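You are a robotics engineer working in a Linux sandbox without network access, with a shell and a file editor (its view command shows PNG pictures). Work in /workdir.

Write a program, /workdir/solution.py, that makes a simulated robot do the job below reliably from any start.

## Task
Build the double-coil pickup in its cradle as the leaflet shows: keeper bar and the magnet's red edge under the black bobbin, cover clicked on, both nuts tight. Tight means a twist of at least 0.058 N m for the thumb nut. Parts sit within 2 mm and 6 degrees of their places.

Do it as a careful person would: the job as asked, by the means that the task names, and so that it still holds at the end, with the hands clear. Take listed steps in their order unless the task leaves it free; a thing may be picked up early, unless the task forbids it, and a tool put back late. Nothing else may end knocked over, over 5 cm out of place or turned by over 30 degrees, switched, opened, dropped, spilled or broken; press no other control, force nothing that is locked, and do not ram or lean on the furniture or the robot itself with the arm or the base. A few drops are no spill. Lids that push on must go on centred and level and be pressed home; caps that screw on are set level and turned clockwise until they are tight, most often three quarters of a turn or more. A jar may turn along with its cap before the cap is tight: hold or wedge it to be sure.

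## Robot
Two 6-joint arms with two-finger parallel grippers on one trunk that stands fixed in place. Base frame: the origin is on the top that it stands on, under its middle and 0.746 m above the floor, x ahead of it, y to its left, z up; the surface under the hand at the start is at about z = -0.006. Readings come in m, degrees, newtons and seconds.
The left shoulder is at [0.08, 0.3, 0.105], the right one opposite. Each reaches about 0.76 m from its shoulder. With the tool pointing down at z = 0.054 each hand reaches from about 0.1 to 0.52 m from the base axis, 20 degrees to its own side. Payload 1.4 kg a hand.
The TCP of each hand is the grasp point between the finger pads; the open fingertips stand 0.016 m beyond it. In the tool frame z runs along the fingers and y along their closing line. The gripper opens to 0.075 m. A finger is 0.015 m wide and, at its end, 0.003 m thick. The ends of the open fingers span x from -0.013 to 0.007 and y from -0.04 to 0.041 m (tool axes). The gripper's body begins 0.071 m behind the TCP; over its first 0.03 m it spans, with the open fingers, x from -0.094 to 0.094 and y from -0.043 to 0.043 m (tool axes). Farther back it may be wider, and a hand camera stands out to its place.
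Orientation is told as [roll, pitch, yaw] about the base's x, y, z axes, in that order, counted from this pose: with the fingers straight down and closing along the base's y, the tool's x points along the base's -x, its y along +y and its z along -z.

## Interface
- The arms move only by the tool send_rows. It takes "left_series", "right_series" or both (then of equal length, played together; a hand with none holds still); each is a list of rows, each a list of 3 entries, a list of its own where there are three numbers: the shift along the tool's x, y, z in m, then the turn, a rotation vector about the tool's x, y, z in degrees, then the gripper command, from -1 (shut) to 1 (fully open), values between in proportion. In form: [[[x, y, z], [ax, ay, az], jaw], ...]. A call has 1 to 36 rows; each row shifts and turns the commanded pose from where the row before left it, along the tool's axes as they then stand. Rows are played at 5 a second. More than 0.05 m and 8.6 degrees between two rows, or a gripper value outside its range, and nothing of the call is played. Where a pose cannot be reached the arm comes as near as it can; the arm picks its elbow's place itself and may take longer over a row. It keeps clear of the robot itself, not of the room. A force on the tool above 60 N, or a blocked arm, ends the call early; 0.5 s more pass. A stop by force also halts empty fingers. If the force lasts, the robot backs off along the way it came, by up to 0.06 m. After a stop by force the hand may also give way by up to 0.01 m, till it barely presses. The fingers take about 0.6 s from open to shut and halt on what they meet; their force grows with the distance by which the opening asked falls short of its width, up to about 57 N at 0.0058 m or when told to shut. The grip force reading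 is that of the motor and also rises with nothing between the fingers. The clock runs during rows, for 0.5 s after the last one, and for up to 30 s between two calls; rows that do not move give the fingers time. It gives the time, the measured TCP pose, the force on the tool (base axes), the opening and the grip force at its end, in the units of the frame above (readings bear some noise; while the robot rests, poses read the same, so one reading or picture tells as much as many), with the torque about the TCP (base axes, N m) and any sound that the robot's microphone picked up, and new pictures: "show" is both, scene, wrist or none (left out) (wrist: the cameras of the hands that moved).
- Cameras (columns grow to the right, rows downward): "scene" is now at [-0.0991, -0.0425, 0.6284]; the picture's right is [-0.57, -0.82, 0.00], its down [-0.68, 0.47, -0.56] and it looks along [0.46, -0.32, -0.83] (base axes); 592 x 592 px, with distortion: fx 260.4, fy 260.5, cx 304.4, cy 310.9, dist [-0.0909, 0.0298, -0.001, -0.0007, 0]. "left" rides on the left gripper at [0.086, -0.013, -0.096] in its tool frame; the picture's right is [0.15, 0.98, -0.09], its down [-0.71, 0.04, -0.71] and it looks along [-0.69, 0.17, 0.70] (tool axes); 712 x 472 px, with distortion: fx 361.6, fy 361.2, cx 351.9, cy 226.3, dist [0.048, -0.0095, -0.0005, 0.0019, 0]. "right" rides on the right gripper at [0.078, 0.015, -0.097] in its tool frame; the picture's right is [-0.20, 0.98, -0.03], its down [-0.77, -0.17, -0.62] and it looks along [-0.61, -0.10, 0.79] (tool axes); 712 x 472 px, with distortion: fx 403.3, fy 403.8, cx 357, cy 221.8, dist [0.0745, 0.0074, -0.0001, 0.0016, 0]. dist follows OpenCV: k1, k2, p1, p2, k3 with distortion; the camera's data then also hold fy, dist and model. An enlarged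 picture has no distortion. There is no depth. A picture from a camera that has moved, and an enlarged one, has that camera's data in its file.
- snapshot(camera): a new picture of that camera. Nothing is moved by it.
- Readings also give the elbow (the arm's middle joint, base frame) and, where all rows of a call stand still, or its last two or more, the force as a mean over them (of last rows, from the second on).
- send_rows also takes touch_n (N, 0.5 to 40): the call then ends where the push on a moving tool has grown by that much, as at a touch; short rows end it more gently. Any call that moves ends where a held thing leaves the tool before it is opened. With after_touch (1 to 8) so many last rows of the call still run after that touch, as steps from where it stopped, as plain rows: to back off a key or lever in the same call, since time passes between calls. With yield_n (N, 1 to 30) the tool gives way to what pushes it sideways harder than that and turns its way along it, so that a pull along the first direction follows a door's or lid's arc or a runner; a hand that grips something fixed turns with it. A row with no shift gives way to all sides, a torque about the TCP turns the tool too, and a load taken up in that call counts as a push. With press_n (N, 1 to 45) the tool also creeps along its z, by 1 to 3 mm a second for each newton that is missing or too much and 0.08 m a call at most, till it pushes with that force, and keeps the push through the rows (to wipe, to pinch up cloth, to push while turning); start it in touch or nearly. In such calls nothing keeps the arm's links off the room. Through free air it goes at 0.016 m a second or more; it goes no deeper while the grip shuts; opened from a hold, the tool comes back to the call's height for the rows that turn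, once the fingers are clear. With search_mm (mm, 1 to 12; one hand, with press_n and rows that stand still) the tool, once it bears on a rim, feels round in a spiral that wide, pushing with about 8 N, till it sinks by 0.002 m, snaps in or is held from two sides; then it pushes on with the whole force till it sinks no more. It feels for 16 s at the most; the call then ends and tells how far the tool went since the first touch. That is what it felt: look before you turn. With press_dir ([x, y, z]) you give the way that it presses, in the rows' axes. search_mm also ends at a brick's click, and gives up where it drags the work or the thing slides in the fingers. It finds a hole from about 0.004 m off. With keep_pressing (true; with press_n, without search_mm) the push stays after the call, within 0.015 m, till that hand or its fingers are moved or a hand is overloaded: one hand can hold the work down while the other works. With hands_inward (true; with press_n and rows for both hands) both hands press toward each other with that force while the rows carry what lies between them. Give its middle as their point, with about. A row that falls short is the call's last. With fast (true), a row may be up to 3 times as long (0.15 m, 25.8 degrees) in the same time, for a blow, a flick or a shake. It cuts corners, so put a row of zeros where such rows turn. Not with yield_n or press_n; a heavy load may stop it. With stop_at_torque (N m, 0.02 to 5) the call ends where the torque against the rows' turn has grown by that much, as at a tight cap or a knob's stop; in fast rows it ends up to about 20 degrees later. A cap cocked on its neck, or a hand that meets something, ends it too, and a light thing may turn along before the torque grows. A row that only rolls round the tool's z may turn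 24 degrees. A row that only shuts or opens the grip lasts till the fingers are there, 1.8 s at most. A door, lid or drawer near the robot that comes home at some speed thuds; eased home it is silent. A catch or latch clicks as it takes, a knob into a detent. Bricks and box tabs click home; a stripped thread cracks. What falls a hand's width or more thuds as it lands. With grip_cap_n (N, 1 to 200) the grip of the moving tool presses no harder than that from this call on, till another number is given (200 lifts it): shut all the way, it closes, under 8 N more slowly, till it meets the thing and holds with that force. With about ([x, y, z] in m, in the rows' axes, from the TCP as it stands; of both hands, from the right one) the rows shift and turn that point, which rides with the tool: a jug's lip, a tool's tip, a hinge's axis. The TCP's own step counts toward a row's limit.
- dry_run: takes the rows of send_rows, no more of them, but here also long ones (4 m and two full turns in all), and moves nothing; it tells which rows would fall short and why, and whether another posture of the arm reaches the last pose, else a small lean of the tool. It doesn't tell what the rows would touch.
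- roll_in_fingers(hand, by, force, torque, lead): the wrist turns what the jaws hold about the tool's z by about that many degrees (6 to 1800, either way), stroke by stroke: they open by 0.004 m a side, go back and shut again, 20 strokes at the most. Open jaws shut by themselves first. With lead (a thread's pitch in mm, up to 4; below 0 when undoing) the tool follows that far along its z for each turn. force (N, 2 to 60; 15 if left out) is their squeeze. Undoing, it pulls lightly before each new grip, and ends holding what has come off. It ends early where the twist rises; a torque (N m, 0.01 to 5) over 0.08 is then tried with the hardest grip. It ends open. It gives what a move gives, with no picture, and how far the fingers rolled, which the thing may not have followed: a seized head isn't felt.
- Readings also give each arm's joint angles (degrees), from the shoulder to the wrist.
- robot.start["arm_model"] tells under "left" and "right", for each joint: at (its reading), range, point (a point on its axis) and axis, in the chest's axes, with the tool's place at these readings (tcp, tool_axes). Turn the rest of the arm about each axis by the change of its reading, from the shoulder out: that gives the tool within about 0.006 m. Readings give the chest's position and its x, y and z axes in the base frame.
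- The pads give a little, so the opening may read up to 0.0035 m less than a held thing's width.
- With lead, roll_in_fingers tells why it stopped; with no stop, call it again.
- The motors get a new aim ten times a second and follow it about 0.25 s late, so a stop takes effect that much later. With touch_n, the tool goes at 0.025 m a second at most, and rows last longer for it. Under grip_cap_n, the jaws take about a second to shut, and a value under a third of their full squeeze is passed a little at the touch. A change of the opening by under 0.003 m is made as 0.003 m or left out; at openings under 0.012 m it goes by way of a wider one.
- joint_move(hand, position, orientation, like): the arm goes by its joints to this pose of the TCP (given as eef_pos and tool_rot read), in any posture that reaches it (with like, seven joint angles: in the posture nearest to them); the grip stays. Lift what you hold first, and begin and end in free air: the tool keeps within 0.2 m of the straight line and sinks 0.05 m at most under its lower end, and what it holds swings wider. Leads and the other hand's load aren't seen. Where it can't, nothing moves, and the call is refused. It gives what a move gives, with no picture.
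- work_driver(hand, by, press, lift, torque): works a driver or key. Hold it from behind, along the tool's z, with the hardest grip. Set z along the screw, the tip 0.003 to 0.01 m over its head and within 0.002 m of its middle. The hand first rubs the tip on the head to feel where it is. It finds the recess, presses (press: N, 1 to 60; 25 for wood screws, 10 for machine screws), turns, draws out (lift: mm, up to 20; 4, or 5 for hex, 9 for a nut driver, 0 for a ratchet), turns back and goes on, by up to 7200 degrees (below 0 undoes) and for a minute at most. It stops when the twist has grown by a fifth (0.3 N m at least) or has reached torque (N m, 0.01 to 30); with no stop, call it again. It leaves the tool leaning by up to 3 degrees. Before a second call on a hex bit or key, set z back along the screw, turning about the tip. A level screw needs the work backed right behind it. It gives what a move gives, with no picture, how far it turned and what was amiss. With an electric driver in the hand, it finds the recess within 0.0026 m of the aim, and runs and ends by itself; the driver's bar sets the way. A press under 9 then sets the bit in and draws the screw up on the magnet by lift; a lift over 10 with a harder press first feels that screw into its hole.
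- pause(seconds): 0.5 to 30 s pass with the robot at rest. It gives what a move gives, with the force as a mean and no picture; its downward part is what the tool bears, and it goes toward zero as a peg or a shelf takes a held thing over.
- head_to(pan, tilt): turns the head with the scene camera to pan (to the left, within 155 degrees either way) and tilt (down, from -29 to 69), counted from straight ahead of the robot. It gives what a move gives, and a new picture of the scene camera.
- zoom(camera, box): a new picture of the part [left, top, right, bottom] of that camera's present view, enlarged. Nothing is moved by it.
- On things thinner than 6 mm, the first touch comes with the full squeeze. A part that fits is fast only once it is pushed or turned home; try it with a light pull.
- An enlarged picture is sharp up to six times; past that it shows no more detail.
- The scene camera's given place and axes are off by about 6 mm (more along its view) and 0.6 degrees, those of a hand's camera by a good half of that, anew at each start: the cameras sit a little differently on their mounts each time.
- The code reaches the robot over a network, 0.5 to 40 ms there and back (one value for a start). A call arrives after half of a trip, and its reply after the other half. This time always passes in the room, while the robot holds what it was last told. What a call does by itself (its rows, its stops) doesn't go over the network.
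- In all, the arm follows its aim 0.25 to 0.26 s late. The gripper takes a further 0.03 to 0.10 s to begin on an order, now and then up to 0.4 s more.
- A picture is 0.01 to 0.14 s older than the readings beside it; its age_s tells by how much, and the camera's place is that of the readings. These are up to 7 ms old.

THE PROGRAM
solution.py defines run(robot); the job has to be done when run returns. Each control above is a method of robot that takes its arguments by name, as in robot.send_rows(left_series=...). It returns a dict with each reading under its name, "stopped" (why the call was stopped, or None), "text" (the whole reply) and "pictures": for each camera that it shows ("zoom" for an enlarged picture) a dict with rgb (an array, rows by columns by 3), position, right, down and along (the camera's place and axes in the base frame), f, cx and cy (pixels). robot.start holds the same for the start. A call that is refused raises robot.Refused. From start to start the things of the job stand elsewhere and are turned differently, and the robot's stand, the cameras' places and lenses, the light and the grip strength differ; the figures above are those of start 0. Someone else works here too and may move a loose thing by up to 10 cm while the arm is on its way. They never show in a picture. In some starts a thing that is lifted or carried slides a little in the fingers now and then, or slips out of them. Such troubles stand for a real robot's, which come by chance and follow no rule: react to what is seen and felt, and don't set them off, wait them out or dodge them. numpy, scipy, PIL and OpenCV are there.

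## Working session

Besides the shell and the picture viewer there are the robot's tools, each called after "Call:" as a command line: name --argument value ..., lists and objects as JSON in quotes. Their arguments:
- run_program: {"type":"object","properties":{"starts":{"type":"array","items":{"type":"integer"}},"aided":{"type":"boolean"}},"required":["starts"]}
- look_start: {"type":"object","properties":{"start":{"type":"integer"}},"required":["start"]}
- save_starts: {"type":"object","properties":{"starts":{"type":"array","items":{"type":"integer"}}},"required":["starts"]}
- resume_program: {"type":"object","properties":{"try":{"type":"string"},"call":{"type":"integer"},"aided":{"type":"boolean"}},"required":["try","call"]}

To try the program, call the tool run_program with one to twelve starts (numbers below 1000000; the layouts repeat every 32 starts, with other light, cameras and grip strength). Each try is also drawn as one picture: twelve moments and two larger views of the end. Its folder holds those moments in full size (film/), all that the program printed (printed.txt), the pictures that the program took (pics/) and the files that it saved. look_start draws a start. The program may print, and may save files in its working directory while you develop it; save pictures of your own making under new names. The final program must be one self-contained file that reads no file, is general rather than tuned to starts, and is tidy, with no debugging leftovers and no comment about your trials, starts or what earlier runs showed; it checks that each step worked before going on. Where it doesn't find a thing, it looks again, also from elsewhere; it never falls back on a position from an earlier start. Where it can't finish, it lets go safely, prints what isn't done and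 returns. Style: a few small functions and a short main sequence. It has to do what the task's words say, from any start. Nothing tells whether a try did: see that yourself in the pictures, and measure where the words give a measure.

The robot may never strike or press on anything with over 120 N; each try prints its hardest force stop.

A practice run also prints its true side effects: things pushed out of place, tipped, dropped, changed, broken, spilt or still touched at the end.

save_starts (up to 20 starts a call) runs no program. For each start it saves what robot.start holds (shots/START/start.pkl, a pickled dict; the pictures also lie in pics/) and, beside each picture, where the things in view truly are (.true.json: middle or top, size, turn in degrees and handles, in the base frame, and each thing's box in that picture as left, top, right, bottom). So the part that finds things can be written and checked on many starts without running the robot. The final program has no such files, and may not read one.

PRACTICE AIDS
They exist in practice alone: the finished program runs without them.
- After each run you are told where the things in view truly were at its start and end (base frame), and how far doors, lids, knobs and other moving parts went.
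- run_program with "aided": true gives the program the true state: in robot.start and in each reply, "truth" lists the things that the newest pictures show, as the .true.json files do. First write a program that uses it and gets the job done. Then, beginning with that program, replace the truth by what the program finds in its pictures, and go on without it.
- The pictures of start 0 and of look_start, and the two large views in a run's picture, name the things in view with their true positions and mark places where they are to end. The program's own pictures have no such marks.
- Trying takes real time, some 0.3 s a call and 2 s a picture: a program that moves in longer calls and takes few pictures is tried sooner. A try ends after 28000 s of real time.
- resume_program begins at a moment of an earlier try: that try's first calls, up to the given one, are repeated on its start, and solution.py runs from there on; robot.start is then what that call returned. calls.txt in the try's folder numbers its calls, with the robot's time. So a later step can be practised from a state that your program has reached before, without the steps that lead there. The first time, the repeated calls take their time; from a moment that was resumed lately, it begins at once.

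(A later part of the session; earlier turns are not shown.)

```bash
cd /workdir; cat src/e_search.py src/f_bench.py
```

```text
# ---------------------------------------------------------------- searching

def overhead(views, low, high, density=1.6):
    """Views from one viewpoint, joined into one that looks straight down on a stretch of the table."""
    eye = views[0].camera[:3, 3]
    axes = np.array([[0.0, -1, 0], [-1, 0, 0], [0, 0, -1]])
    f, (cy, cx) = density * eye[2], density * (np.array(high) - eye[:2])
    size = tuple(int(v) for v in density * (np.array(high) - low)[::-1])
    joined = None
    for view in views:
        K = np.array([[view.focal[0], 0, view.centre[0]], [0, view.focal[1], view.centre[1]], [0, 0, 1]])
        H = K @ view.camera[:3, :3].T @ axes @ np.linalg.inv([[f, 0, cx], [0, f, cy], [0, 0, 1]])
        layers = np.dstack([view.rgb, np.ones(view.rgb.shape[:2])]).astype(np.float32)
        warped = cv2.warpPerspective(layers, H, size, flags=cv2.INTER_LINEAR | cv2.WARP_INVERSE_MAP)
        rgb, inside = warped[..., :3], warped[..., 3] > 0.999
        if joined is None:
            joined = rgb
        elif inside.any():
            joined[inside] = rgb[inside] * joined[inside].mean(0) / rgb[inside].mean(0)
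    return View(dict(rgb=np.clip(joined, 0, 255).astype(np.uint8), f=f, cx=cx, cy=cy, position=eye / 1000,
                     right=axes[0], down=axes[1], along=axes[2]))


def scan(view, shape, attitudes, height):
    """Likely poses of a thing anywhere in an overhead view, best first, by correlating its edges."""
    cell, eye = 3, view.camera[:3, 3]
    field = (view.field(2) - 0.9 * cv2.GaussianBlur(view.field(2), (0, 0), 5))[::cell, ::cell]
    side, reach = int(view.focal[0] / cell / 3.2), int(0.7 * norm(shape.rims[:, :3]).max() + 8)
    field = np.pad(field, [(reach, reach + side)] * 2 + [(0, 0)])
    peaks = []
    for block in np.ndindex(*-(-view.size // (cell * side))):
        column, row = np.array(block) * side
        patch = field[row:row + side + 2 * reach, column:column + side + 2 * reach]
        middle = (np.array([column, row]) + side / 2) * cell
        scores = []
        for attitude in attitudes:
            T = shift(*view.ground(middle, height)) @ attitude
            points, directions = shape.edges(carry(inv(T), eye))
            pixels, normals = view.trace(carry(T, points), directions @ T[:3, :3].T)
            u, v = np.clip(np.rint((pixels - middle) / cell).astype(int) + reach, 0, 2 * reach).T
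            template = np.zeros((2 * reach + 1, 2 * reach + 1, 2), np.float32)
            np.add.at(template, (v, u), doubled(normals) * telling(directions)[:, None])
            scores.append(cv2.matchTemplate(patch, template, cv2.TM_CCORR))
        top, which = np.max(scores, axis=0), np.argmax(scores, axis=0)
        for v, u in np.argwhere((top == cv2.dilate(top, np.ones((5, 5)))) & (top > 0.04)):
            place = view.ground(np.array([column + u, row + v]) * cell, height)
            peaks.append((top[v, u], shift(*place) @ attitudes[which[v, u]]))
    poses = np.array([T for _, T in sorted(peaks, key=lambda peak: -peak[0])]).reshape(-1, 4, 4)
    return poses[view.sees(poses[:, :3, 3])]


def best_size(view, shape, guess, spread):
    """The fit of a thing whose size is known only to some percent, and its scale."""
    fits = [(locate(view, shape.resized(scale), guess, spread, 1), scale) for scale in np.arange(0.9, 1.11, 0.015)]
    return max(fits, key=lambda pair: pair[0].share)


def find_cradle(view):
    """The cradle's pose and the things' scale, supposing the table to be at its usual height."""
    attitudes = [turn(z=yaw) for yaw in range(-135, -44, 5)]
    guesses = [T for scale in (0.95, 1, 1.05) for T in scan(view, CRADLE.resized(scale), attitudes, 18)[:1]]
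    fits = [best_size(view, WORK_BOARD, T, [2, 2, 2, 0.4, 0.4, 2]) for T in guesses]
    return max(fits, key=lambda pair: pair[0].share)


def lying(part, T):
    """A level frame at the part's middle with x along it, and the face on which it about lies."""
    roll = np.degrees(np.arctan2(T[2, 1], T[2, 2]))
    face = min(part.faces, key=lambda angle: abs(wrap(roll - angle)))
    return shift(*(T @ part.middle)[:3, 3]) @ turn(z=yaw_of(T)), face


def outline(view, part, guess, reach, flat):
    """Fit a part within a reach of a guess: level, on another face, or tipped, which is unlikely on flat ground."""
    def fitted(T, face, slant, times, penalty):
        within = turn(x=face) @ inv(part.middle)
        fit = locate(view, Group([(part.shape, within)]), T, [reach, reach, 0.7 * reach, slant, slant, 5], times)
        return Fit(fit.T @ within, fit.share - penalty, fit.count)

    level, face = lying(part, guess)
    fits, unlikely = [fitted(level, face, 0.5, 3, 0)], 0.22 if flat or part.size[1] < 13 else 0.06
    if fits[0].share < 0.7:
        fits += [fitted(level, other, 0.5, 2, 0.03) for other in part.faces if abs(other - face) == 90]
    if best(fits).share + unlikely < 0.92:
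        tips = [level @ turn(*carry(turn(z=way), (20, 0, 0))) for way in range(0, 360, 45)]
        nearby = [T @ part.middle @ turn(x=-face) for T in (guess, fits[0].T)]
        fits += [fitted(T, face, 7, 1, unlikely) for T in nearby + tips]
    return best(fits)


# ---------------------------------------------------------------- what stands where

class Bench:
    """The cradle's pose, the fixed things round it, and the poses of the loose and the seated parts."""

    def __init__(self, cradle, facing):
        self.cradle, self.facing, self.neighbours = cradle, facing, []
        self.loose, self.seated, self.mistaken, self.colours = {}, {}, {}, {}

    def spot(self, x=0.0, y=0.0, z=0.0, yaw=0.0):
        """A pose given at nominal size in the cradle's frame."""
        return self.cradle @ shift(*np.array([x, y, z]) * Shape.scale) @ turn(z=yaw)

    def find_neighbours(self, view):
        table = self.spot(z=TABLE)
        board, scale = best_size(view, NEXT_BOARD, table @ shift(-590), [1.5, 1.5, 0.1, 0.01, 0.01, 0.1])
        leaflet = locate(view, LEAFLET_CORNER, table @ shift(-210, 160), [55, 22, 0.1, 0.1, 0.1, 6], 3, 3000)
        robot = locate(view, ROBOT_PLATES, shift(z=table[2, 3]), [10, 10, 3, 0.1, 0.1, 0.7], 3, 1500)
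        DBG.log('neighbours', robot.share, six_of(robot.T).round(), board.share, scale, leaflet.share, six_of(inv(table) @ leaflet.T))  #D
        self.neighbours = [(NEXT_BOARD.resized(scale), board.T), (LEAFLET, leaflet.T), (BIN_AND_SHIRTS, table),
                           (LEAFLET, table @ shift(-817, 150)), (ROBOT_FEET, robot.T)]

    def built(self):
        return Group([(BASE, np.eye(4))] + [(part.shape, inv(self.cradle) @ T) for part, T in self.seated.items()])

    def solids(self, but=None):
        parts = [(part.shape, T) for part, T in {**self.loose, **self.seated}.items() if part is not but]
        return Group([(TABLE_TOP, self.spot(z=TABLE)), (WORK_BOARD, self.cradle)] + self.neighbours + parts)

    def follow_board(self, view):
        """Note where the work board stands now, with all that is on it."""
        spread = [3, 3, 0.01, 0.001, 0.001, 2]
        fit = locate(view, WORK_BOARD, self.cradle, spread)
        if fit.share < 0.5:
            leads = scan(view, CRADLE, [turn(z=yaw) for yaw in range(-135, -44, 5)], self.cradle[2, 3])
            fit = best([fit] + [locate(view, WORK_BOARD, T, spread) for T in leads[:4]])
        change = six_of(inv(self.cradle) @ fit.T) * [1, 1, 0, 0, 0, 1]
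        DBG.log('board now', fit.share, change)  #D
        if fit.share > 0.4 and norm(change) > 1:
            way = self.cradle @ offset(change) @ inv(self.cradle)
            for parts in (self.loose, self.seated):
                parts.update({part: way @ T for part, T in parts.items() if not self.beyond_board(T)})
            self.cradle = way @ self.cradle

    def beyond_board(self, T):
        return norm(np.maximum(np.abs((inv(self.cradle) @ T)[:2, 3]) / Shape.scale - (280, 100), 0))

    def on_rest(self, part, T, camera):
        rests = [self.spot(x, y, RESTS) for x, y in part.rests]
        apart = [norm(gap(rest, along_sight(T, camera, rest[2, 3]))[:3]) for rest in rests]
        return tilt_of(T) < 5 and min(apart, default=99) < 3 + part.size[0] / 8

    def on_guides(self, part, T):
        x, y, z = (inv(self.spot(*part.at, part.entry)) @ T)[:3, 3]
        return norm([x, y]) < 5 and z < -1 and tilt_of(T) < 20

    def resting(self, part, T, camera):
        """Pose T, slid along a camera's line of sight as far down as the part can lie in full view."""
        if self.on_rest(part, T, camera):
            return along_sight(T, camera, self.spot(z=RESTS)[2, 3])
        solids, rims = self.solids(part), part.shape.points(inv(part.middle))[::3]
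        body = carry(part.middle, np.vstack([rims, rims * [1, 1, 0.3]]))
        for height in self.spot(z=TABLE)[2, 3] + np.arange(-2, 70, 0.5):
            points = carry(along_sight(T, camera, height), body)
            if solids.clearance(points).min() > -2 and solids.hides(points, camera[:3, 3], -2).mean() < 0.25:
                return along_sight(T, camera, height + 1.75)
        return T

    def colour(self, view, part, T):
        """The colour along the part's nearest edge, or the magnet's red one, balanced by the board's wood."""
        length, width, height = np.array(part.size) * Shape.scale
        lines = [carry(T, np.linspace((-0.3 * length, y, z), (0.3 * length, y, z), 15))
                 for y in (width / 2 - 1.4, 1.4 - width / 2) for z in (height - 0.6, 0.6)]
        line = lines[0] if part is BAR_MAGNET else min(lines, key=lambda points: norm(points[7] - view.camera[:3, 3]))
        board = carry(self.spot(z=BOARD), [(x, y, 0) for x in range(-255, 256, 10) for y in range(-85, 86, 10)])
        board = board[view.sees(board) & ~self.solids().hides(board + [0, 0, 2], view.camera[:3, 3], 1)]
        wood = np.median(sample(view.rgb, view.project(board)), axis=0) if len(board) > 12 else WOOD
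        rgb = np.median(sample(view.rgb, view.project(line)), axis=0) * WOOD / np.maximum(wood, 1)
        return cv2.cvtColor(np.float32([[rgb / max(255, rgb.max())]]), cv2.COLOR_RGB2Lab)[0, 0]

    def flat_under(self, part, T):
        """Whether the ground is all of one height under a part."""
        places = part.shape.points(T)[::7, None] * [1, 1, 0]
        column = carry(shift(z=self.cradle[2, 3]), [(0, 0, z) for z in range(-20, 25, 3)])
        return np.ptp(np.sum(self.solids(part).clearance(places + column) < 0, axis=1)) == 0

    def identify(self, view, part, guess, reach):
        """The part's pose near a guess; the other way round only if the picture clearly tells so."""
        def twin(T):
            return T @ part.middle @ turn(*part.twin) @ inv(part.middle)

        def evidence(one):
            expected = norm(gap(guess, one.T)[3:]) < 90 and abs(fit.count - other.count) < 20
            return (one.share - 0.35 + 0.1 * expected) * one.count * (1 + part.tint(*self.colour(view, part, one.T)))

        guesses = (guess, twin(guess)) if part.twin else (guess,)
        fit = best(outline(view, part, T, reach, self.flat_under(part, guess)) for T in guesses)
        if part.twin is None:
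            return fit
        other = refine(view, part.shape, twin(fit.T), [0.5, 0.5, 0.5, 0.2, 0.2, 0.2])
        DBG.log('twins', part.name, *[x for f in (fit, other) for x in (int(tilt_of(f.T)), f.share, f.count, evidence(f))])  #D
        return max(fit, other, key=evidence)

    def leads(self, view, part):
        """Likely poses of a part in an overhead view: on the rests, level elsewhere, then on its side or tipped."""
        yield from (self.spot(x, y, RESTS, yaw) for yaw in (0, -12, 12, -24, 24) for x, y in part.rests)
        yaws = [turn(z=yaw) for yaw in range(0, 180, 6)]
        level = yaws[:1] if part.round else yaws
        tips = [turn(*carry(turn(z=yaw_of(self.cradle) + way), (20, 0, 0))) for way in range(0, 360, 90)]
        on_side = [yaw @ turn(x=face) for face in part.faces[1:2] for yaw in yaws]
        for k, attitudes in enumerate(filter(None, (level, on_side, [tip @ yaw for tip in tips for yaw in level]))):
            if (part.shape, k) not in view.leads:
                view.leads[part.shape, k] = scan(view, part.shape, [T @ inv(part.middle) for T in attitudes],
                                                 (self.spot(z=BOARD) @ part.middle)[2, 3])
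            yield from view.leads[part.shape, k][:14]

    def search(self, view, part):
        """Look for a part all over an overhead view, and note where it lies."""
        others = [T for other, T in {**self.loose, **self.seated}.items() if other.shape is part.shape or other.round]
        taken = [(T @ part.middle)[:3, 3] for T in others + self.mistaken.get(part, [])]
        fits = [Fit(None, 0.55)]
        k = -1  #D
        for lead in self.leads(view, part):
            k += 1  #D
            rough = locate(view, part.shape, lead, [3, 3, 2, 3, 3, 4], 1)
            if rough.share > 0.4 and (part is BAR_MAGNET or part.tint(*self.colour(view, part, rough.T))):
                fit = self.identify(view, part, self.resting(part, rough.T, view.camera), 2)
                apart = [norm(along_sight(fit.T @ part.middle, view.camera, at[2])[:3, 3] - at) for at in taken]
                DBG.log('  lead', k, rough.share, fit.share, fit.count, six_of(inv(self.cradle) @ fit.T).round(), self.colour(view, part, fit.T).round())  #D
                if part.tint(*self.colour(view, part, fit.T)) and min(apart, default=99) > 7:
                    on_rest = fit.share > 0.6 and self.on_rest(part, fit.T, view.camera)
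                    fits.append(replace(fit, share=fit.share + 0.2 * on_rest - self.beyond_board(fit.T) / 2000))
                    if fits[-1].share > 0.8:
                        break
        if best(fits).T is not None:
            self.colours[part] = self.colour(view, part, best(fits).T)
            self.loose[part] = self.resting(part, best(fits).T, view.camera)
            DBG.log('FOUND', part.name, k, np.array([f.share for f in fits[1:]]), six_of(inv(self.cradle) @ self.loose[part]).round(), self.colour(view, part, self.loose[part]).round())  #D

    def tell_bars_apart(self):
        """Of the two like bars, the yellower one is the maple spacer."""
        if self.colours[KEEPER][2] > self.colours[SPACER][2]:
            self.loose[KEEPER], self.loose[SPACER] = self.loose[SPACER], self.loose[KEEPER]

    def doubt(self, part):
        self.mistaken.setdefault(part, []).append(self.loose.pop(part))

    def free_spots(self, part):
        """Poses on the board or the table with flat, free room for the part and the fingers."""
        solids, radius = self.solids(part), part.size[0] / 2 + 8
        disc = np.array([(x, y, 0) for x in np.linspace(-1, 1, 21) for y in np.linspace(-1, 1, 21)])
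        disc = disc[norm(disc) <= 1]
        spots = [self.spot(x, y, BOARD if y > -100 else TABLE) for x in range(-220, 221, 20) for y in range(-220, 61, 20)]
        return [T for T in spots if solids.clearance(carry(T, disc * (radius + 12) + [0, 0, 4])).min() > 3
                and solids.clearance(carry(T, disc * radius - [0, 0, 1])).max() < 0]


# ---------------------------------------------------------------- ways to take a part

class Hold:
    """One arm's grip on a part: `pose` is the hand's in the part's frame."""

    def __init__(self, bench, arm, part, attitude):
        self.bench, self.arm, self.part, self.solids = bench, arm, part, bench.solids(part)
        points = part.shape.points(inv(part.middle @ attitude))
        _, y, z = points[np.abs(points[:, 0]) < (9 if part.round else 5)].T
        top = min(z[side * y > np.max(side * y) - 0.15].max() for side in BOTH)
        self.square = attitude[2, 2] > 0.999 and (part.round or abs(attitude[1, 1]) > 0.999)
        tips = (part.hold - part.size[2] / 2) * Shape.scale if self.square else top - 7.5
        self.pose = part.middle @ attitude @ shift(z=tips)
        self.slack = max(0.0, top - min(3.4, part.size[2] - 0.8) - tips)
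        self.width, self.spare = np.ptp(y), 10.0
        eye = (inv(part.middle) @ self.pose @ arm.camera)[:3, 3]
        self.handicap = (arm.side == "left") + 0.2 * (abs(eye[2]) < 0.22 * norm(eye))
        self.seat = self.way_to_fit() if self.square and arm.side == "right" else None

    def cost(self, T):
        """How awkward the hold is for the arm with the part at T."""
        hand = T @ self.pose
        lean = tilt_of(hand) / (39 if self.arm.side == "right" else 28)
        room = self.arm.room(hand, self.solids) if lean < 1 else -np.inf
        angles = self.arm.posture(hand @ shift(z=22), 3) if np.isfinite(room) else None
        if angles is None:
            return np.inf
        return 1 + 0.5 * lean ** 2 + (angles[5] / 250) ** 2 + 200 / (room + 10) ** 2 + self.handicap

    def adapt(self, T):
        """Shift the grip, and narrow the opening, till the fingers have room; tells at what cost."""
        cost = self.cost(T)
        if cost == np.inf:
            return cost
        options = [(0.1 * z + 0.1 * abs(x) + (10 - spare) ** 2 / 20, x, z, spare) for spare in (10, 7, 4)
                   for x in ((0,) if self.part.round else (0, -3, 3)) for z in np.linspace(0, self.slack, 5)]
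        for extra, x, z, spare in sorted(options):
            skin = Fingers(min(WIDE_OPEN, self.width + spare)).skin
            if self.solids.clearance(carry(T @ self.pose @ shift(x, 0, z), skin)).min() > -0.3:
                self.pose, self.spare = self.pose @ shift(x, 0, z), spare
                return cost + extra
        return np.inf

    def above(self, T, opening, least):
        """The hand's pose on its way down to the part, as low as fingers so wide open have room."""
        hands = [T @ self.pose @ shift(z=z) for z in range(least, 60, 3)]
        skin = Fingers(opening).skin
        return next((hand for hand in hands if self.solids.clearance(carry(hand, skin)).min() > 4), hands[-1])

    def way_to_fit(self):
        """The part's frame on the cradle if it can be fitted with this hold, else None."""
        for yaw in (90,) if self.part.round else (self.bench.facing, self.bench.facing + 180):
            turned = wrap(yaw - yaw_of(self.pose))
            in_reach = self.arm.posture(self.bench.spot(*self.part.at, SCREW_TOP, yaw), 4) is not None
            if in_reach and (self.part is not BAR_MAGNET or abs(turned) < 90):
                return self.bench.spot(*self.part.at, yaw=turned)
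        return None


def holds_of(bench, arms, part):
    across = [turn(x=-face) @ lean for face in part.faces
              for lean in [turn(y=angle) for angle in (0, -18, 18, -36, 36)] + [turn(x=14), turn(x=-14)]]
    by_the_ends = [turn(x=-angle) @ turn(z=90) for angle in range(0, max(part.faces) + 1, 18)]
    all_round = [turn(z=angle) for angle in (30, 60, 120, 150) if part.round]
    holds = [Hold(bench, arm, part, attitude @ turn(z=way))
             for arm in arms for attitude in across + by_the_ends + all_round for way in (0, 180)]
    return [hold for hold in holds if hold.width < WIDE_OPEN - 1.5]


def lay_downs(part, spot):
    """Pairs of the pose in which the part is let go on a spot, and the one into which it falls."""
    def on_spot(yaw, roll):
        T = turn(z=yaw) @ turn(x=roll) @ inv(part.middle)
        return spot @ shift(z=-part.shape.points(T)[:, 2].min()) @ T

    tipping = np.degrees(np.arctan2(*part.size[1:]))
    return [(on_spot(yaw, face + short), on_spot(yaw, face)) for yaw in range(0, 360, 30) for face in part.faces
            for short in (0, 18, 36) if face + short <= max(part.faces) and short < 0.66 * abs(face - tipping)]


def plan(bench, arms, part, tried):
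    """The next hold, and where to lay the part down with it if it has to be turned or handed on first."""
    T, plain = bench.loose[part], holds_of(bench, arms, part)
    holds = [copy.copy(hold) for hold in plain]
    first = np.array([hold.adapt(T) + 1.5 * tried[k] for k, hold in enumerate(holds)])
    left = np.array([np.inf if hold.seat is None else 0.0 for hold in holds])
    if np.min(first + left) < np.min(first) + 2.5:
        return holds, np.argmin(first + left), None
    start = holds[np.argmin(first)].arm
    spots = sorted(bench.free_spots(part), key=lambda spot: abs(arms[0].distance(spot) - 300)
                   + 2 * max(0, start.distance(spot) - 380) + 0.2 * norm(gap(spot, T)[:3]))
    while spots and np.isfinite(first).any():
        pairs, remaining = lay_downs(part, spots[0]), left
        spots = [spot for spot in spots if norm(gap(spot, spots[0])[:3]) > 45]
        put = np.array([[hold.cost(a) + norm(gap(a, b)[3:]) / 100 for hold in holds] for a, b in pairs])
        take = np.array([[copy.copy(hold).adapt(b) for hold in plain] for _, b in pairs])
        for _ in range(3):
            onward = put + np.min(take + remaining, axis=1, keepdims=True)
            remaining = np.minimum(remaining, onward.min(axis=0))
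        k = np.argmin(first + onward.min(axis=0))
        if np.isfinite(first[k] + onward[:, k].min()):
            return holds, k, pairs[np.argmin(onward[:, k])]
    return holds, None, None
```

```bash
cd /workdir; cat src/g_job.py
```

```text
# ---------------------------------------------------------------- getting about

class Worker:
    """Moves the arms about the bench, finds the parts and takes them."""

    PARKING = {"right": (-124, 400, 130), "left": (25, 210, 130)}

    def __init__(self, robot):
        self.robot = robot
        self.right, self.left = self.arms = Arm(robot, "right"), Arm(robot, "left")
        self.bench = self.robot_base = self.busy = self.hold = self.held = None
        self.tried, self.gaps = Counter(), defaultdict(list)

    def park(self, arm):
        end = arm.around(*(-85, 230, 130) if self.hold and arm is self.right else self.PARKING[arm.side])
        drawn = arm.around(arm.bearing(arm.hand), 230, 130)
        stops = [*(self.route(arm, drawn) if self.bench else [drawn]), arm.drawn_in(end, 230), end]
        arm.go(*map(arm.within_reach, stops))
        if arm.astray:
            arm.renew_aim()
        self.busy = None

    def route(self, arm, target):
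        """Stops that lead up and over everything, with the arm drawn in where something tall is in the way."""
        def over(T, distance):
            roll = np.clip(wrap(yaw_of(T) - arm.bearing(T)), -105, 105)
            height = max(T[2, 3], self.bench.spot(z=SCREW_TOP)[2, 3] + 28)
            return arm.around(arm.bearing(T), min(distance, arm.distance(T)), height) @ turn(z=roll)

        start, routes = arm.hand @ shift(z=10), {}
        for distance in (np.inf, 300, 230, 180) if self.busy else (230, 180):
            with suppress(Trouble):
                stops = [arm.within_reach(T) for T in (start, over(start, distance), over(target, distance), target)]
                bulk = [carry(arm.truly(aim, angles, arm.errors), Fingers.BULK) for angles, aim in arm.way_to(stops)]
                routes.setdefault(min(8, round(self.bench.solids().clearance(np.vstack(bulk)).min())), stops)
        if not routes:
            raise Trouble("a place is out of reach")
        return routes[max(routes)]

    def travel(self, arm, target, run_in=20.0):
        """Cross over to the target, and come in along the fingers."""
        if self.busy not in (arm, None):
            self.park(self.busy)
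        stops, self.busy = self.route(arm, target @ shift(z=run_in)), arm
        arm.go(*stops)
        arm.run_in(target)

    def survey(self):
        """The whole table, by the head's camera."""
        if self.busy:
            self.park(self.busy)
        plain = self.robot.snapshot(camera="scene")["pictures"]["scene"]
        whole = View(plain)
        boxes = [frame(plain, whole.camera, box(shift(x, y), 280, 250), 6)
                 for x in (130, 400) for y in (-600, -360, -120, 120)]
        tiles = [View(self.robot.zoom(camera="scene", box=corners)["pictures"]["zoom"]) for corners in boxes]
        return overhead([whole] + tiles, (-40, -730), (570, 290))

    def aligned(self, view):
        view.blockers = [(arm.bulk(), np.eye(4), 0) for arm in self.arms]
        view.move(self.robot_base)
        self.bench.follow_board(view)
        if not self.bench.neighbours:
            self.bench.find_neighbours(view)
        view.blockers += [(shape, T, -4) for shape, T in self.bench.neighbours if shape in (LEAFLET, ROBOT_FEET)]
        return view

    def look_round(self):
        """Overhead views of the table: by the head's camera, then by the hand's from several places."""
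        yield self.aligned(self.survey())
        arm = self.right
        for x, y in ((x, y) for y in (-30, -170) for x in (0, 140, 280, -140, -280)):
            place = self.bench.spot(x, y, 65)
            self.travel(arm, arm.around(arm.bearing(place), np.clip(arm.distance(place), 160, 400), place[2, 3]), 5)
            close, middle = arm.look(box(arm.hand, 400, 400), 1), arm.hand[:2, 3]
            view = overhead([close], middle - 170, middle + 170)
            view.blockers = close.blockers + [(shape, T, 0) for shape, T in self.bench.neighbours[1:]]
            yield view

    def calibrate(self, arm):
        """Learn the arm's errors by looking at the cradle from several postures."""
        side = self.bench.spot(z=PLATE, yaw=self.bench.facing)
        ahead = shift(*side[:3, 3]) @ turn(z=arm.bearing(side))
        across = ahead @ turn(z=-72 if self.bench.facing else 72)
        self.travel(arm, arm.drawn_in(ahead @ shift(z=70), 380))
        arm.learn_fingers()
        arm.learn_errors(self.bench.cradle)
        for stop in (across @ shift(-15, 0, 50), across @ shift(-100, 0, 55), ahead @ shift(50, 0, 70) @ turn(x=18),
                     ahead @ shift(-30, 0, 45) @ turn(-15, -15), side @ shift(-90, 0, 55), side @ shift(-10, 0, 35)):
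            stop = arm.drawn_in(stop, 380)
            if arm.room(stop, self.bench.solids()) > 8:
                arm.go(stop)
                arm.learn_errors(self.bench.cradle)
        if len(arm.sights) < 3:
            raise Trouble("the hand's camera does not make out the cradle")

    def feel_scale(self):
        """Touch the base plate: its true distance from the camera tells the size of all things."""
        arm, bench = self.right, self.bench
        arm.open_to(30)
        arm.go(bench.spot(z=PLATE + 30, yaw=bench.facing))
        arm.run_in(bench.spot(z=PLATE + 7, yaw=bench.facing))
        arm.learn_errors(bench.cradle)
        if not arm.sink(bench.spot(z=PLATE - 8, yaw=bench.facing), TOUCH + 2):
            arm.learn_errors(bench.cradle, touching=True)
        arm.camera = turn(*arm.errors[13:16]) @ arm.camera
        arm.errors[13:16] = 0
        arm.go(arm.hand @ shift(z=30))

    def get_ready(self):
        """Find the cradle, learn the right arm's errors on it, and note where the parts lie."""
        for arm in self.arms:
            self.park(arm)
        for pan in (-20, -35, -5):
            self.robot.head_to(pan=pan, tilt=58)
            view = self.survey()
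            fit, scale = find_cradle(view)
            DBG.log('cradle', fit.share, scale, six_of(fit.T)); DBG.keep('scene', view)  #D
            if fit.share > 0.4:
                break
        else:
            raise Trouble("the cradle is not to be seen")
        facing = 180 * (abs(wrap(yaw_of(fit.T) + 180 - self.right.bearing(fit.T))) < 106)
        self.bench, Shape.scale = Bench(shift(*fit.T[:3, 3]) @ turn(z=yaw_of(fit.T)), facing), scale
        self.bench.find_neighbours(view)
        self.calibrate(self.right)
        self.feel_scale()
        guess = shift(*gap(view.camera, fit.T)[:3] * (Shape.scale / scale - 1)) @ fit.T
        fit = locate(view, WORK_BOARD, guess, [2, 2, 2, 0.3, 0.3, 0.5])
        self.robot_base, self.bench.neighbours = self.bench.cradle @ inv(fit.T), []
        DBG.log('board', fit.share, six_of(self.robot_base))  #D
        view = self.aligned(view)
        view.blockers = view.blockers[2:]
        for part in PARTS:
            self.bench.search(view, part)
        DBG.pic('parts', view, [(p.shape, T) for p, T in self.bench.loose.items()] + [(WORK_BOARD, self.bench.cradle)])  #D
        for bar in {KEEPER, SPACER} - set(self.bench.loose):
            self.find(bar)
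        self.bench.tell_bars_apart()

    def find(self, part):
        for view in self.look_round():
            self.bench.search(view, part)
            if part not in self.bench.loose and self.bench.mistaken.pop(part, None):
                self.bench.search(view, part)
            DBG.pic('find', view, [(p.shape, T) for p, T in self.bench.loose.items()]); DBG.keep('find', view, bench=DBG.bench(self.bench))  #D
            if part in self.bench.loose:
                return
        raise Trouble("the " + part.name + " is not to be seen")

    def hover(self, hold):
        """Look at the part from close by. True if it lies as expected."""
        arm, part, bench = hold.arm, hold.part, self.bench
        expected = bench.loose[part]
        if not arm.sights:
            self.calibrate(arm)
        arm.trim, arm.jaw = np.zeros(6), WIDE_OPEN
        self.travel(arm, hold.above(expected, WIDE_OPEN, 24))
        view = arm.look(part.corners(expected, 18), 5)
        fit = bench.identify(view, part, expected, 4)
        if fit.share < 0.55:
            fit = best([fit, bench.identify(view, part, expected, 10)])
        change = gap(expected @ part.middle, fit.T @ part.middle)
        DBG.log('hover', part.name, fit.share, change.round(1), 'tilt', tilt_of(fit.T)); DBG.pic('hover', view, [(part.shape, fit.T)], '%.2f' % fit.share); DBG.keep('hover', view, guess=expected, part=part.name, bench=DBG.bench(bench))  #D
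        if fit.share < 0.45:
            bench.doubt(part)
            return False
        alike = norm(change[:3]) < 12 and norm(change[3:5] if part.round else change[3:]) < 8
        bench.loose[part] = along_sight(fit.T, view.camera, expected[2, 3]) if alike and part.round else fit.T
        return alike

    def measure(self, arm, part, guess):
        view = arm.look(part.corners(guess, 6), 5)
        slant = 0.3 if abs(guess[2, 2]) > 0.999 else 1.5
        fit = locate(view, part.shape, guess, [1.5, 1.5, 1.5, slant, slant, 1])
        DBG.log('measure', part.name, fit.share, six_of(inv(guess) @ fit.T), 'z', (inv(self.bench.cradle) @ fit.T)[2, 3] / Shape.scale); DBG.pic('measure', view, [(part.shape, fit.T)], '%.2f' % fit.share); DBG.keep('measure', view, guess=guess, part=part.name, fit=fit.T)  #D
        if fit.share < 0.35:
            raise Trouble("the " + part.name + " has moved")
        return along_sight(fit.T, view.camera, guess[2, 3]) if part.round else fit.T

    def pick(self, hold):
        """Grip the part. A small one's height is felt, since a picture tells it poorly."""
        arm, part, T = hold.arm, hold.part, self.bench.loose[hold.part]
        arm.jaw = min(WIDE_OPEN, hold.width + 30)
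        arm.run_in(hold.above(T, arm.jaw, 8))
        T = self.measure(arm, part, T)
        arm.open_to(hold.width + hold.spare)
        if part.round and hold.square and T[2, 2] > 0.99:
            if not arm.sink(T @ hold.pose @ shift(z=-25), step=2.5):
                arm.trim[2] -= np.clip(hold.solids.clearance(carry(arm.hand, Fingers(arm.jaw).skin)).min(), -3, 3)
            DBG.log('ground', arm.trim[2], arm.push)  #D
            arm.go(T @ hold.pose @ shift(z=4), stride=8)
            T = self.measure(arm, part, T)
        grasp = T @ hold.pose
        arm.sink(grasp, step=3)
        arm.settle(grasp, 1.0, 0.8)
        if gap(grasp, arm.hand)[2] > 5:
            raise Trouble("the fingers do not get down to the " + part.name)
        for attempt in range(5):
            if attempt:
                arm.open_to(hold.width + hold.spare)
                arm.nudge([0, 0, np.clip(gap(arm.hand, grasp)[2], -2, 2), 0, 0, 0])
            arm.grip(25)
            miss = six_of(inv(grasp) @ arm.hand)
            DBG.log('gripped', arm.opening, hold.width, miss, arm.push)  #D
            exact = hold.square and part.floor - part.hold > part.entry - 3
            if abs(miss[2]) < (0.6 if exact else 1.5) or (miss[2] > 0 and arm.push > TOUCH + 1):
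                break
        if not -3 < arm.opening - hold.width < 1.2:
            raise Trouble("the fingers missed the " + part.name)
        del self.bench.loose[part]
        self.hold, self.held = hold, inv(hold.pose @ offset(miss * [1, 0, 1, 0, 1, 0]))

    def release(self, arm):
        self.hold = None
        arm.open_to(arm.opening + 8)
        arm.go(arm.within_reach(arm.hand @ shift(z=20)), stride=8)

    def lay_down(self, let_go, resting):
        arm, part = self.hold.arm, self.hold.part
        hand = let_go @ inv(self.held)
        self.travel(arm, shift(z=12) @ hand, 10)
        arm.sink(shift(z=-8) @ hand, step=2)
        DBG.log('laid', gap(hand, arm.hand).round(1), arm.push)  #D
        self.bench.loose[part] = resting
        self.release(arm)

    def fetch(self, part):
        """Take the part in a hold that can fit it, laying it down and taking it anew where needed.

        A part that is on its guides already stays there if it may hold fast or the fingers have no room.
        """
        for _ in range(12):
            if part not in self.bench.loose:
                self.find(part)
            holds, k, lay_down = plan(self.bench, self.arms, part, self.tried)
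            if self.bench.on_guides(part, self.bench.loose[part]) and (k is None or part.shape in (COVER, NUT)):
                return
            if k is None:
                self.bench.doubt(part)
                continue
            DBG.log('PLAN', part.name, k, holds[k].arm.side, six_of(holds[k].pose).round(), 'spare', holds[k].spare, 'lean', tilt_of(self.bench.loose[part] @ holds[k].pose), lay_down and six_of(inv(self.bench.cradle) @ lay_down[0]).round())  #D
            self.tried[k] += 1
            if not self.hover(holds[k]):
                self.tried[k] -= 0.8
                continue
            self.pick(holds[k])
            self.tried.clear()
            if lay_down is None:
                return
            self.lay_down(*lay_down)
        raise Trouble("the " + part.name + " cannot be taken")
```

```bash
cd /workdir; cat src/h_build.py src/i_run.py; cat e.py dbg.py
```

```text
# ---------------------------------------------------------------- building

class Builder(Worker):
    """Fits the parts onto the base plate."""

    def register(self, view):
        """Correct the hand's pose, and the view's, by where the work is seen."""
        arm, built, cradle = self.right, self.bench.built(), self.bench.cradle
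        fit = locate(view, built, cradle, [1.2, 1.2, 0.4, 0.15, 0.15, 0.5], 2)
        if fit.share < 0.5:
            fit = best([fit, locate(view, built, cradle, [3, 3, 0.6, 0.2, 0.2, 1], 4)])
        DBG.pic('work', view, [(built, fit.T)] + [b[:2] for b in view.blockers[1:]], '%.2f' % fit.share); DBG.fit = fit  #D
        if fit.share < 0.3:
            raise Trouble("the work is not where it was")
        view.move(cradle @ inv(fit.T))
        arm.trim = gap(arm.truly(arm.read, arm.angles, arm.errors), view.camera @ inv(arm.camera))

    def look_at_work(self, points):
        self.right.trim *= [1, 1, 0, 0, 0, 0]
        return self.right.look(np.vstack([box(self.bench.cradle, 104, 50, 0, 25), points]))

    def watch(self, part):
        """One picture tells how the part sits in the fingers, and where the hand is over the work."""
        arm = self.right
        if arm.opening < self.hold.width - 3.5:
            raise Trouble("the " + part.name + " has left the fingers")
        view = self.look_at_work(part.corners(arm.hand @ self.held, 2))
        DBG.keep('watch', view, part=part.name, hand=arm.hand, held=self.held, bench=DBG.bench(self.bench))  #D
        model = Group([(part.shape, self.held)])
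        own = locate(view, model, arm.hand, [1, 0.3, 0.5, 0.4, 1, 0.4])
        slid = locate(view, model, arm.hand, [4, 0.3, 3, 0.5, 8, 0.5], 1 if own.share > 0.7 else 4, 800)
        if slid.share > own.share + 0.12:
            DBG.log('SLID', own.share, slid.share, six_of(inv(arm.hand) @ slid.T))  #D
            held = self.held = inv(arm.hand) @ slid.T @ self.held
        else:
            held = inv(arm.hand) @ own.T @ self.held
        view.blockers.append((part.shape, arm.hand @ held, 0.8))
        self.register(view)
        DBG.log('watch', own.share, slid.share, 'held', six_of(held @ inv(self.held))[[0, 1, 2, 4]].round(1), DBG.fit.share, 'trim', arm.trim[:3].round(1), 'off', six_of(inv(self.hold.seat) @ arm.hand @ held).round(1), 'F', arm.push)  #D
        return held

    def insert(self, part):
        """Set the part down on its guides, lifting it and aiming anew until it goes on."""
        arm, seat, entry = self.right, self.hold.seat, part.entry * Shape.scale
        outward = shift(*self.bench.cradle[:3, 1] * np.sign(part.at[1]) * 0.7) @ seat
        self.travel(arm, outward @ shift(z=entry + 8) @ inv(self.held))
        for k in range(20):
            held = self.watch(part)
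            lowest = max(part.seat * Shape.scale, part.floor * Shape.scale + held[2, 3])
            x, y, z = (inv(seat) @ arm.hand @ held)[:3, 3]
            if lowest > entry - 1.3:
                if z < lowest + 2 and norm([x / 2, y]) < 0.3 + 0.01 * k:
                    break
                arm.settle(seat @ shift(z=lowest + 1.2) @ inv(held), 0.3, 0.6)
            elif z < entry - 1.3 and norm([x, y]) < 1.5:
                arm.sink((outward if part.shape is BAR else seat) @ shift(z=lowest) @ inv(held), TOUCH + 2, 2)
                break
            elif z > entry + 4:
                arm.settle(outward @ shift(z=entry + 1.7) @ inv(held), 0.6, 0.9)
            else:
                aim = seat @ shift(*carry(turn(z=137.5 * k), [0.3 * np.sqrt(max(0, k - 2)), 0, 0]))
                arm.settle(aim @ shift(z=entry + 1.7) @ inv(held), 0.45, 0.9)
                arm.sink(aim @ shift(z=entry - 2.5) @ inv(held))
        else:
            raise Trouble("the " + part.name + " does not go on")
        DBG.log('SUNK', part.name, 'pecks', k, six_of(inv(seat) @ arm.hand @ held).round(1), arm.push)  #D
        if part.shape is NUT:
            self.stroke(part, -100, arm.hand[2, 3] - 2)
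        self.release(arm)

    def inspect(self, part, yaw):
        """The part's pose on the work."""
        arm, bench, seat = self.right, self.bench, self.bench.spot(*part.at, part.seat)
        arm.jaw = WIDE_OPEN
        for viewpoint in (bench.spot(z=44, yaw=yaw), bench.spot(*part.at, 56, yaw)):
            arm.go(viewpoint)
            view = self.look_at_work(box(bench.cradle, 112, 60, 0, 30))
            DBG.keep('inspect', view, part=part.name, bench=DBG.bench(bench))  #D
            view.blockers.append((part.shape, seat, 1.0))
            self.register(view)
            view.blockers[-1] = (bench.built(), bench.cradle, -0.5)
            fit = best(locate(view, part.shape, seat @ shift(z=z), [0.7, 0.7, 1.5, 2, 2, 1], 2) for z in (0, 3))
            DBG.log('INSPECT', part.name, DBG.fit.share, fit.share, fit.count, six_of(inv(seat) @ fit.T).round(1), bench.colour(view, part, fit.T).round()); DBG.pic('inspect', view, [(part.shape, fit.T)], '%.2f' % fit.share)  #D
            if fit.share > 0.48 and (part is not BAR_MAGNET or part.tint(*bench.colour(view, part, fit.T))):
                return fit.T
        raise Trouble("the " + part.name + " is not on its place")

    def press(self, part, force, along, yaw):
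        arm = self.right
        top = self.bench.spot(part.at[0] + along, part.at[1], part.seat + part.size[2], yaw)
        arm.open_to(part.pushers * Shape.scale)
        arm.run_in(top @ shift(z=10))
        arm.settle(top @ shift(z=8), 0.7, 1.5)
        arm.sink(top @ shift(z=-3), step=2)
        arm.sink(top @ shift(z=-12), force, 4 + force / 12)
        DBG.log('pressed', arm.push, arm.heard_snap)  #D
        arm.follow([top @ shift(z=15)], stride=8)

    def press_home(self, part, yaw):
        """Check that the part is in its place, pressing it down while it stands high or has yet to click."""
        bench, seat = self.bench, self.bench.spot(*part.at, part.seat)
        bench.loose[part] = seat
        for along in (0, -15, 15, None):
            bench.loose[part] = self.inspect(part, yaw)
            miss = six_of(inv(seat) @ bench.loose[part])
            placed = part.round or (miss[2] < 2.2 and norm(miss[:2]) < 1.6 and norm(miss[3:]) < 5)
            if placed and (part is not PICKUP_COVER or self.right.heard_snap or along is None):
                del bench.loose[part]
                play = np.array([1, 1, part.shape is NUT, 0, 0, 1]) * (part is not PICKUP_COVER)
                bench.seated[part] = seat @ offset(miss * play)
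                return
            if along is not None:
                self.press(part, (50 if along else 42) if part is PICKUP_COVER else 8, along, yaw)
        raise Trouble("the " + part.name + " does not go down")

    def fit(self, part):
        self.fetch(part)
        yaw = 90 if part.round else self.bench.facing
        if self.hold:
            yaw = yaw_of(inv(self.bench.cradle) @ self.hold.seat @ self.hold.pose)
            self.insert(part)
        else:
            self.travel(self.right, self.bench.spot(z=56, yaw=yaw))
        self.press_home(part, yaw)

    def persist(self, step, part):
        """Do a step; after a mishap, free the fingers and begin again."""
        for attempts_left in range(7, -1, -1):
            try:
                if attempts_left < 7:
                    self.free_fingers()
                return step(part)
            except (Trouble, self.robot.Refused) as trouble:
                DBG.log('TROUBLE', trouble)  #D
                if not attempts_left:
                    raise trouble

    def free_fingers(self):
        """Draw back and look at the bench anew. A part is let go if on its guides, else laid on a free spot."""
        bench, hold = self.bench, self.hold
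        if hold and bench.on_guides(hold.part, hold.arm.hand @ self.held):
            bench.loose[hold.part], self.hold = bench.spot(*hold.part.at, hold.part.seat), None
        if self.busy and not (self.hold and hold.arm.opening > hold.width - 3.5):
            self.release(self.busy)
        self.aligned(self.survey())
        if self.hold:
            spots = sorted(bench.free_spots(hold.part), key=lambda spot: abs(hold.arm.distance(spot) - 280))
            pairs = [pair for spot in spots[:12:3] for pair in lay_downs(hold.part, spot)]
            self.lay_down(*min(pairs, key=lambda pair: hold.cost(pair[0])))

    def stroke(self, nut, roll, height, pace=16):
        """Turn the hand about the nut's screw till the wrist has that roll."""
        arm = self.right
        axis = shift(*self.bench.spot(*nut.at)[:2, 3], height)
        start = wrap(yaw_of(arm.hand) - arm.bearing(axis))
        yaws = arm.bearing(axis) + np.linspace(start, roll, int(abs(roll - start) / pace) + 2)
        arm.follow([axis @ turn(z=yaw) for yaw in yaws[1:]], fast=True)
        return axis @ turn(z=yaws[-1])

    def nut_gap(self, nut):
        """How far the nut stands over the ring. The ring also tells where the hand is."""
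        arm, ring = self.right, self.bench.seated[MOUNTING_RING]
        view = arm.look(box(self.bench.spot(*nut.at), 30, 30, 15, 35), 6)
        DBG.keep('nut', view, part=nut.name, bench=DBG.bench(self.bench))  #D
        view.blockers.append((NUT, self.bench.spot(*nut.at, nut.seat + 1), 2.5))
        found, on_ring = locate(view, RING, ring, [1.5, 1.5, 0.3, 0.1, 0.1, 0.5]), shift(*np.r_[nut.at, 5] * Shape.scale)
        view.blockers.pop()
        seat = found.T @ on_ring
        if found.share > 0.4:
            arm.trim[:2] += 0.6 * gap(seat, ring @ on_ring)[:2]
        fit = locate(view, NUT, seat @ shift(z=1), [0.4, 0.4, 2, 0.1, 0.1, 0.1])
        seen, eye = (carry(inv(seat), T[:3, 3]) for T in (fit.T, view.camera))
        DBG.pic('nut', view, [(NUT, fit.T), (RING, found.T)], '%.2f' % fit.share); DBG.fit = (found.share, fit.share)  #D
        return seen[2] - eye[2] * (seen[:2] @ eye[:2]) / (eye[:2] @ eye[:2])

    def tighten(self, nut):
        """Turn the nut clockwise, stroke by stroke, until it stands still on the ring and the pads slip on it."""
        arm, gaps = self.right, self.gaps[nut]
        height = self.bench.spot(z=nut.floor)[2, 3]
        arm.jaw = 22
        self.travel(arm, self.bench.spot(*nut.at, 40, 90), 5)
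        self.register(self.look_at_work(nut.corners(self.bench.seated[nut])))
        arm.run_in(self.bench.spot(*nut.at, nut.floor + 2, 90))
        for _ in range(30):
            start = self.stroke(nut, 100, height + 0.5, 21)
            gaps.append(self.nut_gap(nut))
            DBG.log('gap', gaps[-1], DBG.nut(self.bench, nut), six_of(inv(self.bench.spot(*nut.at)) @ arm.hand)[:3].round(1), np.array(DBG.fit), arm.trim[:3].round(1))  #D
            if len(gaps) > 5 and np.median(gaps[-6:-3]) < min(gaps[0] - 1, np.median(gaps[-3:]) + 0.25):
                self.bench.seated[nut] = self.bench.spot(*nut.at, nut.seat)
                self.release(arm)
                return self.inspect(nut, 90)
            arm.settle(start @ shift(z=-0.5), 1.2, 1.2)
            arm.grip(28)
            with suppress(Trouble):
                self.stroke(nut, -100, arm.hand[2, 3] - 1.5)
            arm.open_to(22)
        raise Trouble("the " + nut.name + " does not come down")


def run(robot):
    builder = Builder(robot)
    to_do = [(builder.fit, part) for part in PARTS] + [(builder.tighten, nut) for nut in (RIGHT_NUT, LEFT_NUT)]
    try:
        builder.get_ready()
        while to_do:
            builder.persist(*to_do[0])
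            to_do.pop(0)
    except (Trouble, robot.Refused) as trouble:
        print(f"Stopped: {trouble}. Not done:", ", ".join(f"{step.__name__} the {part.name}" for step, part in to_do))
        with suppress(Trouble, robot.Refused):
            if builder.robot_base is not None:
                builder.free_fingers()
    with suppress(Trouble, robot.Refused):
        if builder.busy:
            builder.park(builder.busy)
_run=run
def run(robot):
    import traceback
    try:_run(DBG.start(robot))
    except Exception:DBG.log('CRASH',traceback.format_exc());print(traceback.format_exc()[-600:])
    DBG.log('spent',{k:round(v) for k,v in DBG.spent.items()},time.time()-DBG.t0)
import pickle,time,os
class DBG:
    limit=2600;spent={};f=None;n=0;t0=time.time();on=False;truth={};robot=None;t=0
    @classmethod
    def start(c,robot):
        c.on=True;c.f=open('log.txt','w',buffering=1);c.m=open('moves.txt','w',buffering=1);os.makedirs('dbg',exist_ok=True);c.robot=robot;c.calls=0
        np.set_printoptions(suppress=True,linewidth=200,precision=2)
        c.see(robot.start)
        class Wrap:
            start=robot.start;Refused=robot.Refused
            def __getattr__(s,k):
                def call(**kw):
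                    t0=time.time();d=getattr(robot,k)(**kw);c.spent[k]=c.spent.get(k,0)+time.time()-t0;c.calls+=1;c.see(d);c.t=d.get('t',c.t)
                    x=[l for l in d['text'].split('\n') if not l.startswith(('t:','left_','right_','chest','head','right joints','left joints')) and 'times; it has' not in l]
                    if x and k!='dry_run':c.log('TEXT',k,' | '.join(x)[:400])
                    if c.t>c.limit:raise TimeoutError
                    return d
                return call
        return Wrap()
    @classmethod
    def see(c,d):
        new={}
        for t in d.get('truth') or []:new.setdefault(t['name'],[]).append(t)
        c.truth.update(new)
    @classmethod
    def log(c,*a):
        if c.on:print(f'[{c.calls} {c.t:.0f}s]',*[round(float(x),2) if isinstance(x,(float,np.floating)) else x for x in a],file=c.f)
    @classmethod
    def move(c,arm,aim):
        if c.on:print(c.calls,arm.side[0],'hand',six_of(arm.hand).round(1),'lag',gap(aim,arm.read).round(1),'F',arm.reply[arm.side+'_contact_force'],'w',round(arm.opening,1),arm.reply[arm.side+'_finger_force'],file=c.m)
    @classmethod
    def pic(c,tag,view,items,text=''):
        if not c.on:return
        c.n+=1;im=view.rgb.copy()
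        for shape,T in items:
            b=view.blockers;view.blockers=[x for x in b if not (x[0] is shape and norm(x[1][:3,3]-T[:3,3])<3)];P,D=view.edges(shape,T);view.blockers=b
            if not len(P):continue
            m=view.match(carry(T,P),D@T[:3,:3].T,0)
            for p,g in zip(view.project(carry(T,P)),m):cv2.circle(im,(int(round(p[0]*16)),int(round(p[1]*16))),10,(0,255,0) if g>.15 else (255,0,255),-1,cv2.LINE_AA,4)
        t=f'{c.calls} {tag} {text}';cv2.putText(im,t,(3,16),0,.6,(0,0,0),3);cv2.putText(im,t,(3,16),0,.6,(255,255,0),1)
        cv2.imwrite(f'dbg/{c.calls:04d}_{tag.replace(" ","_")}.jpg',im[...,::-1])
    @classmethod
    def keep(c,tag,view,**kw):
        if c.on:pickle.dump(dict(png=cv2.imencode('.png',view.rgb)[1],focal=view.focal,centre=view.centre,camera=view.camera,scale=Shape.scale,truth=c.truth,
            blockers=[(c.name(s),T,m) for s,T,m in view.blockers],**kw),open(f'dbg/{c.calls:04d}_{tag.replace(" ","_")}.pkl','wb'))
    @classmethod
    def name(c,s):
        return s.half*2 if isinstance(s,Fingers) else ([k for k,v in globals().items() if v is s]+[None])[0]
    @classmethod
    def bench(c,b):
        return dict(cradle=b.cradle,facing=b.facing,loose={p.name:T for p,T in b.loose.items()},seated={p.name:T for p,T in b.seated.items()},
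                    neighbours=[(c.name(s) or s.scale,T) for s,T in b.neighbours])
    @classmethod
    def nut(c,b,nut):
        if 'thumb nut' not in c.truth:return ''
        t=min(c.truth['thumb nut'],key=lambda t:norm(np.array(t['centre'][:2])*1000-b.spot(*nut.at)[:2,3]))
        return t['foot_top_z'][0],t['yaw']
```

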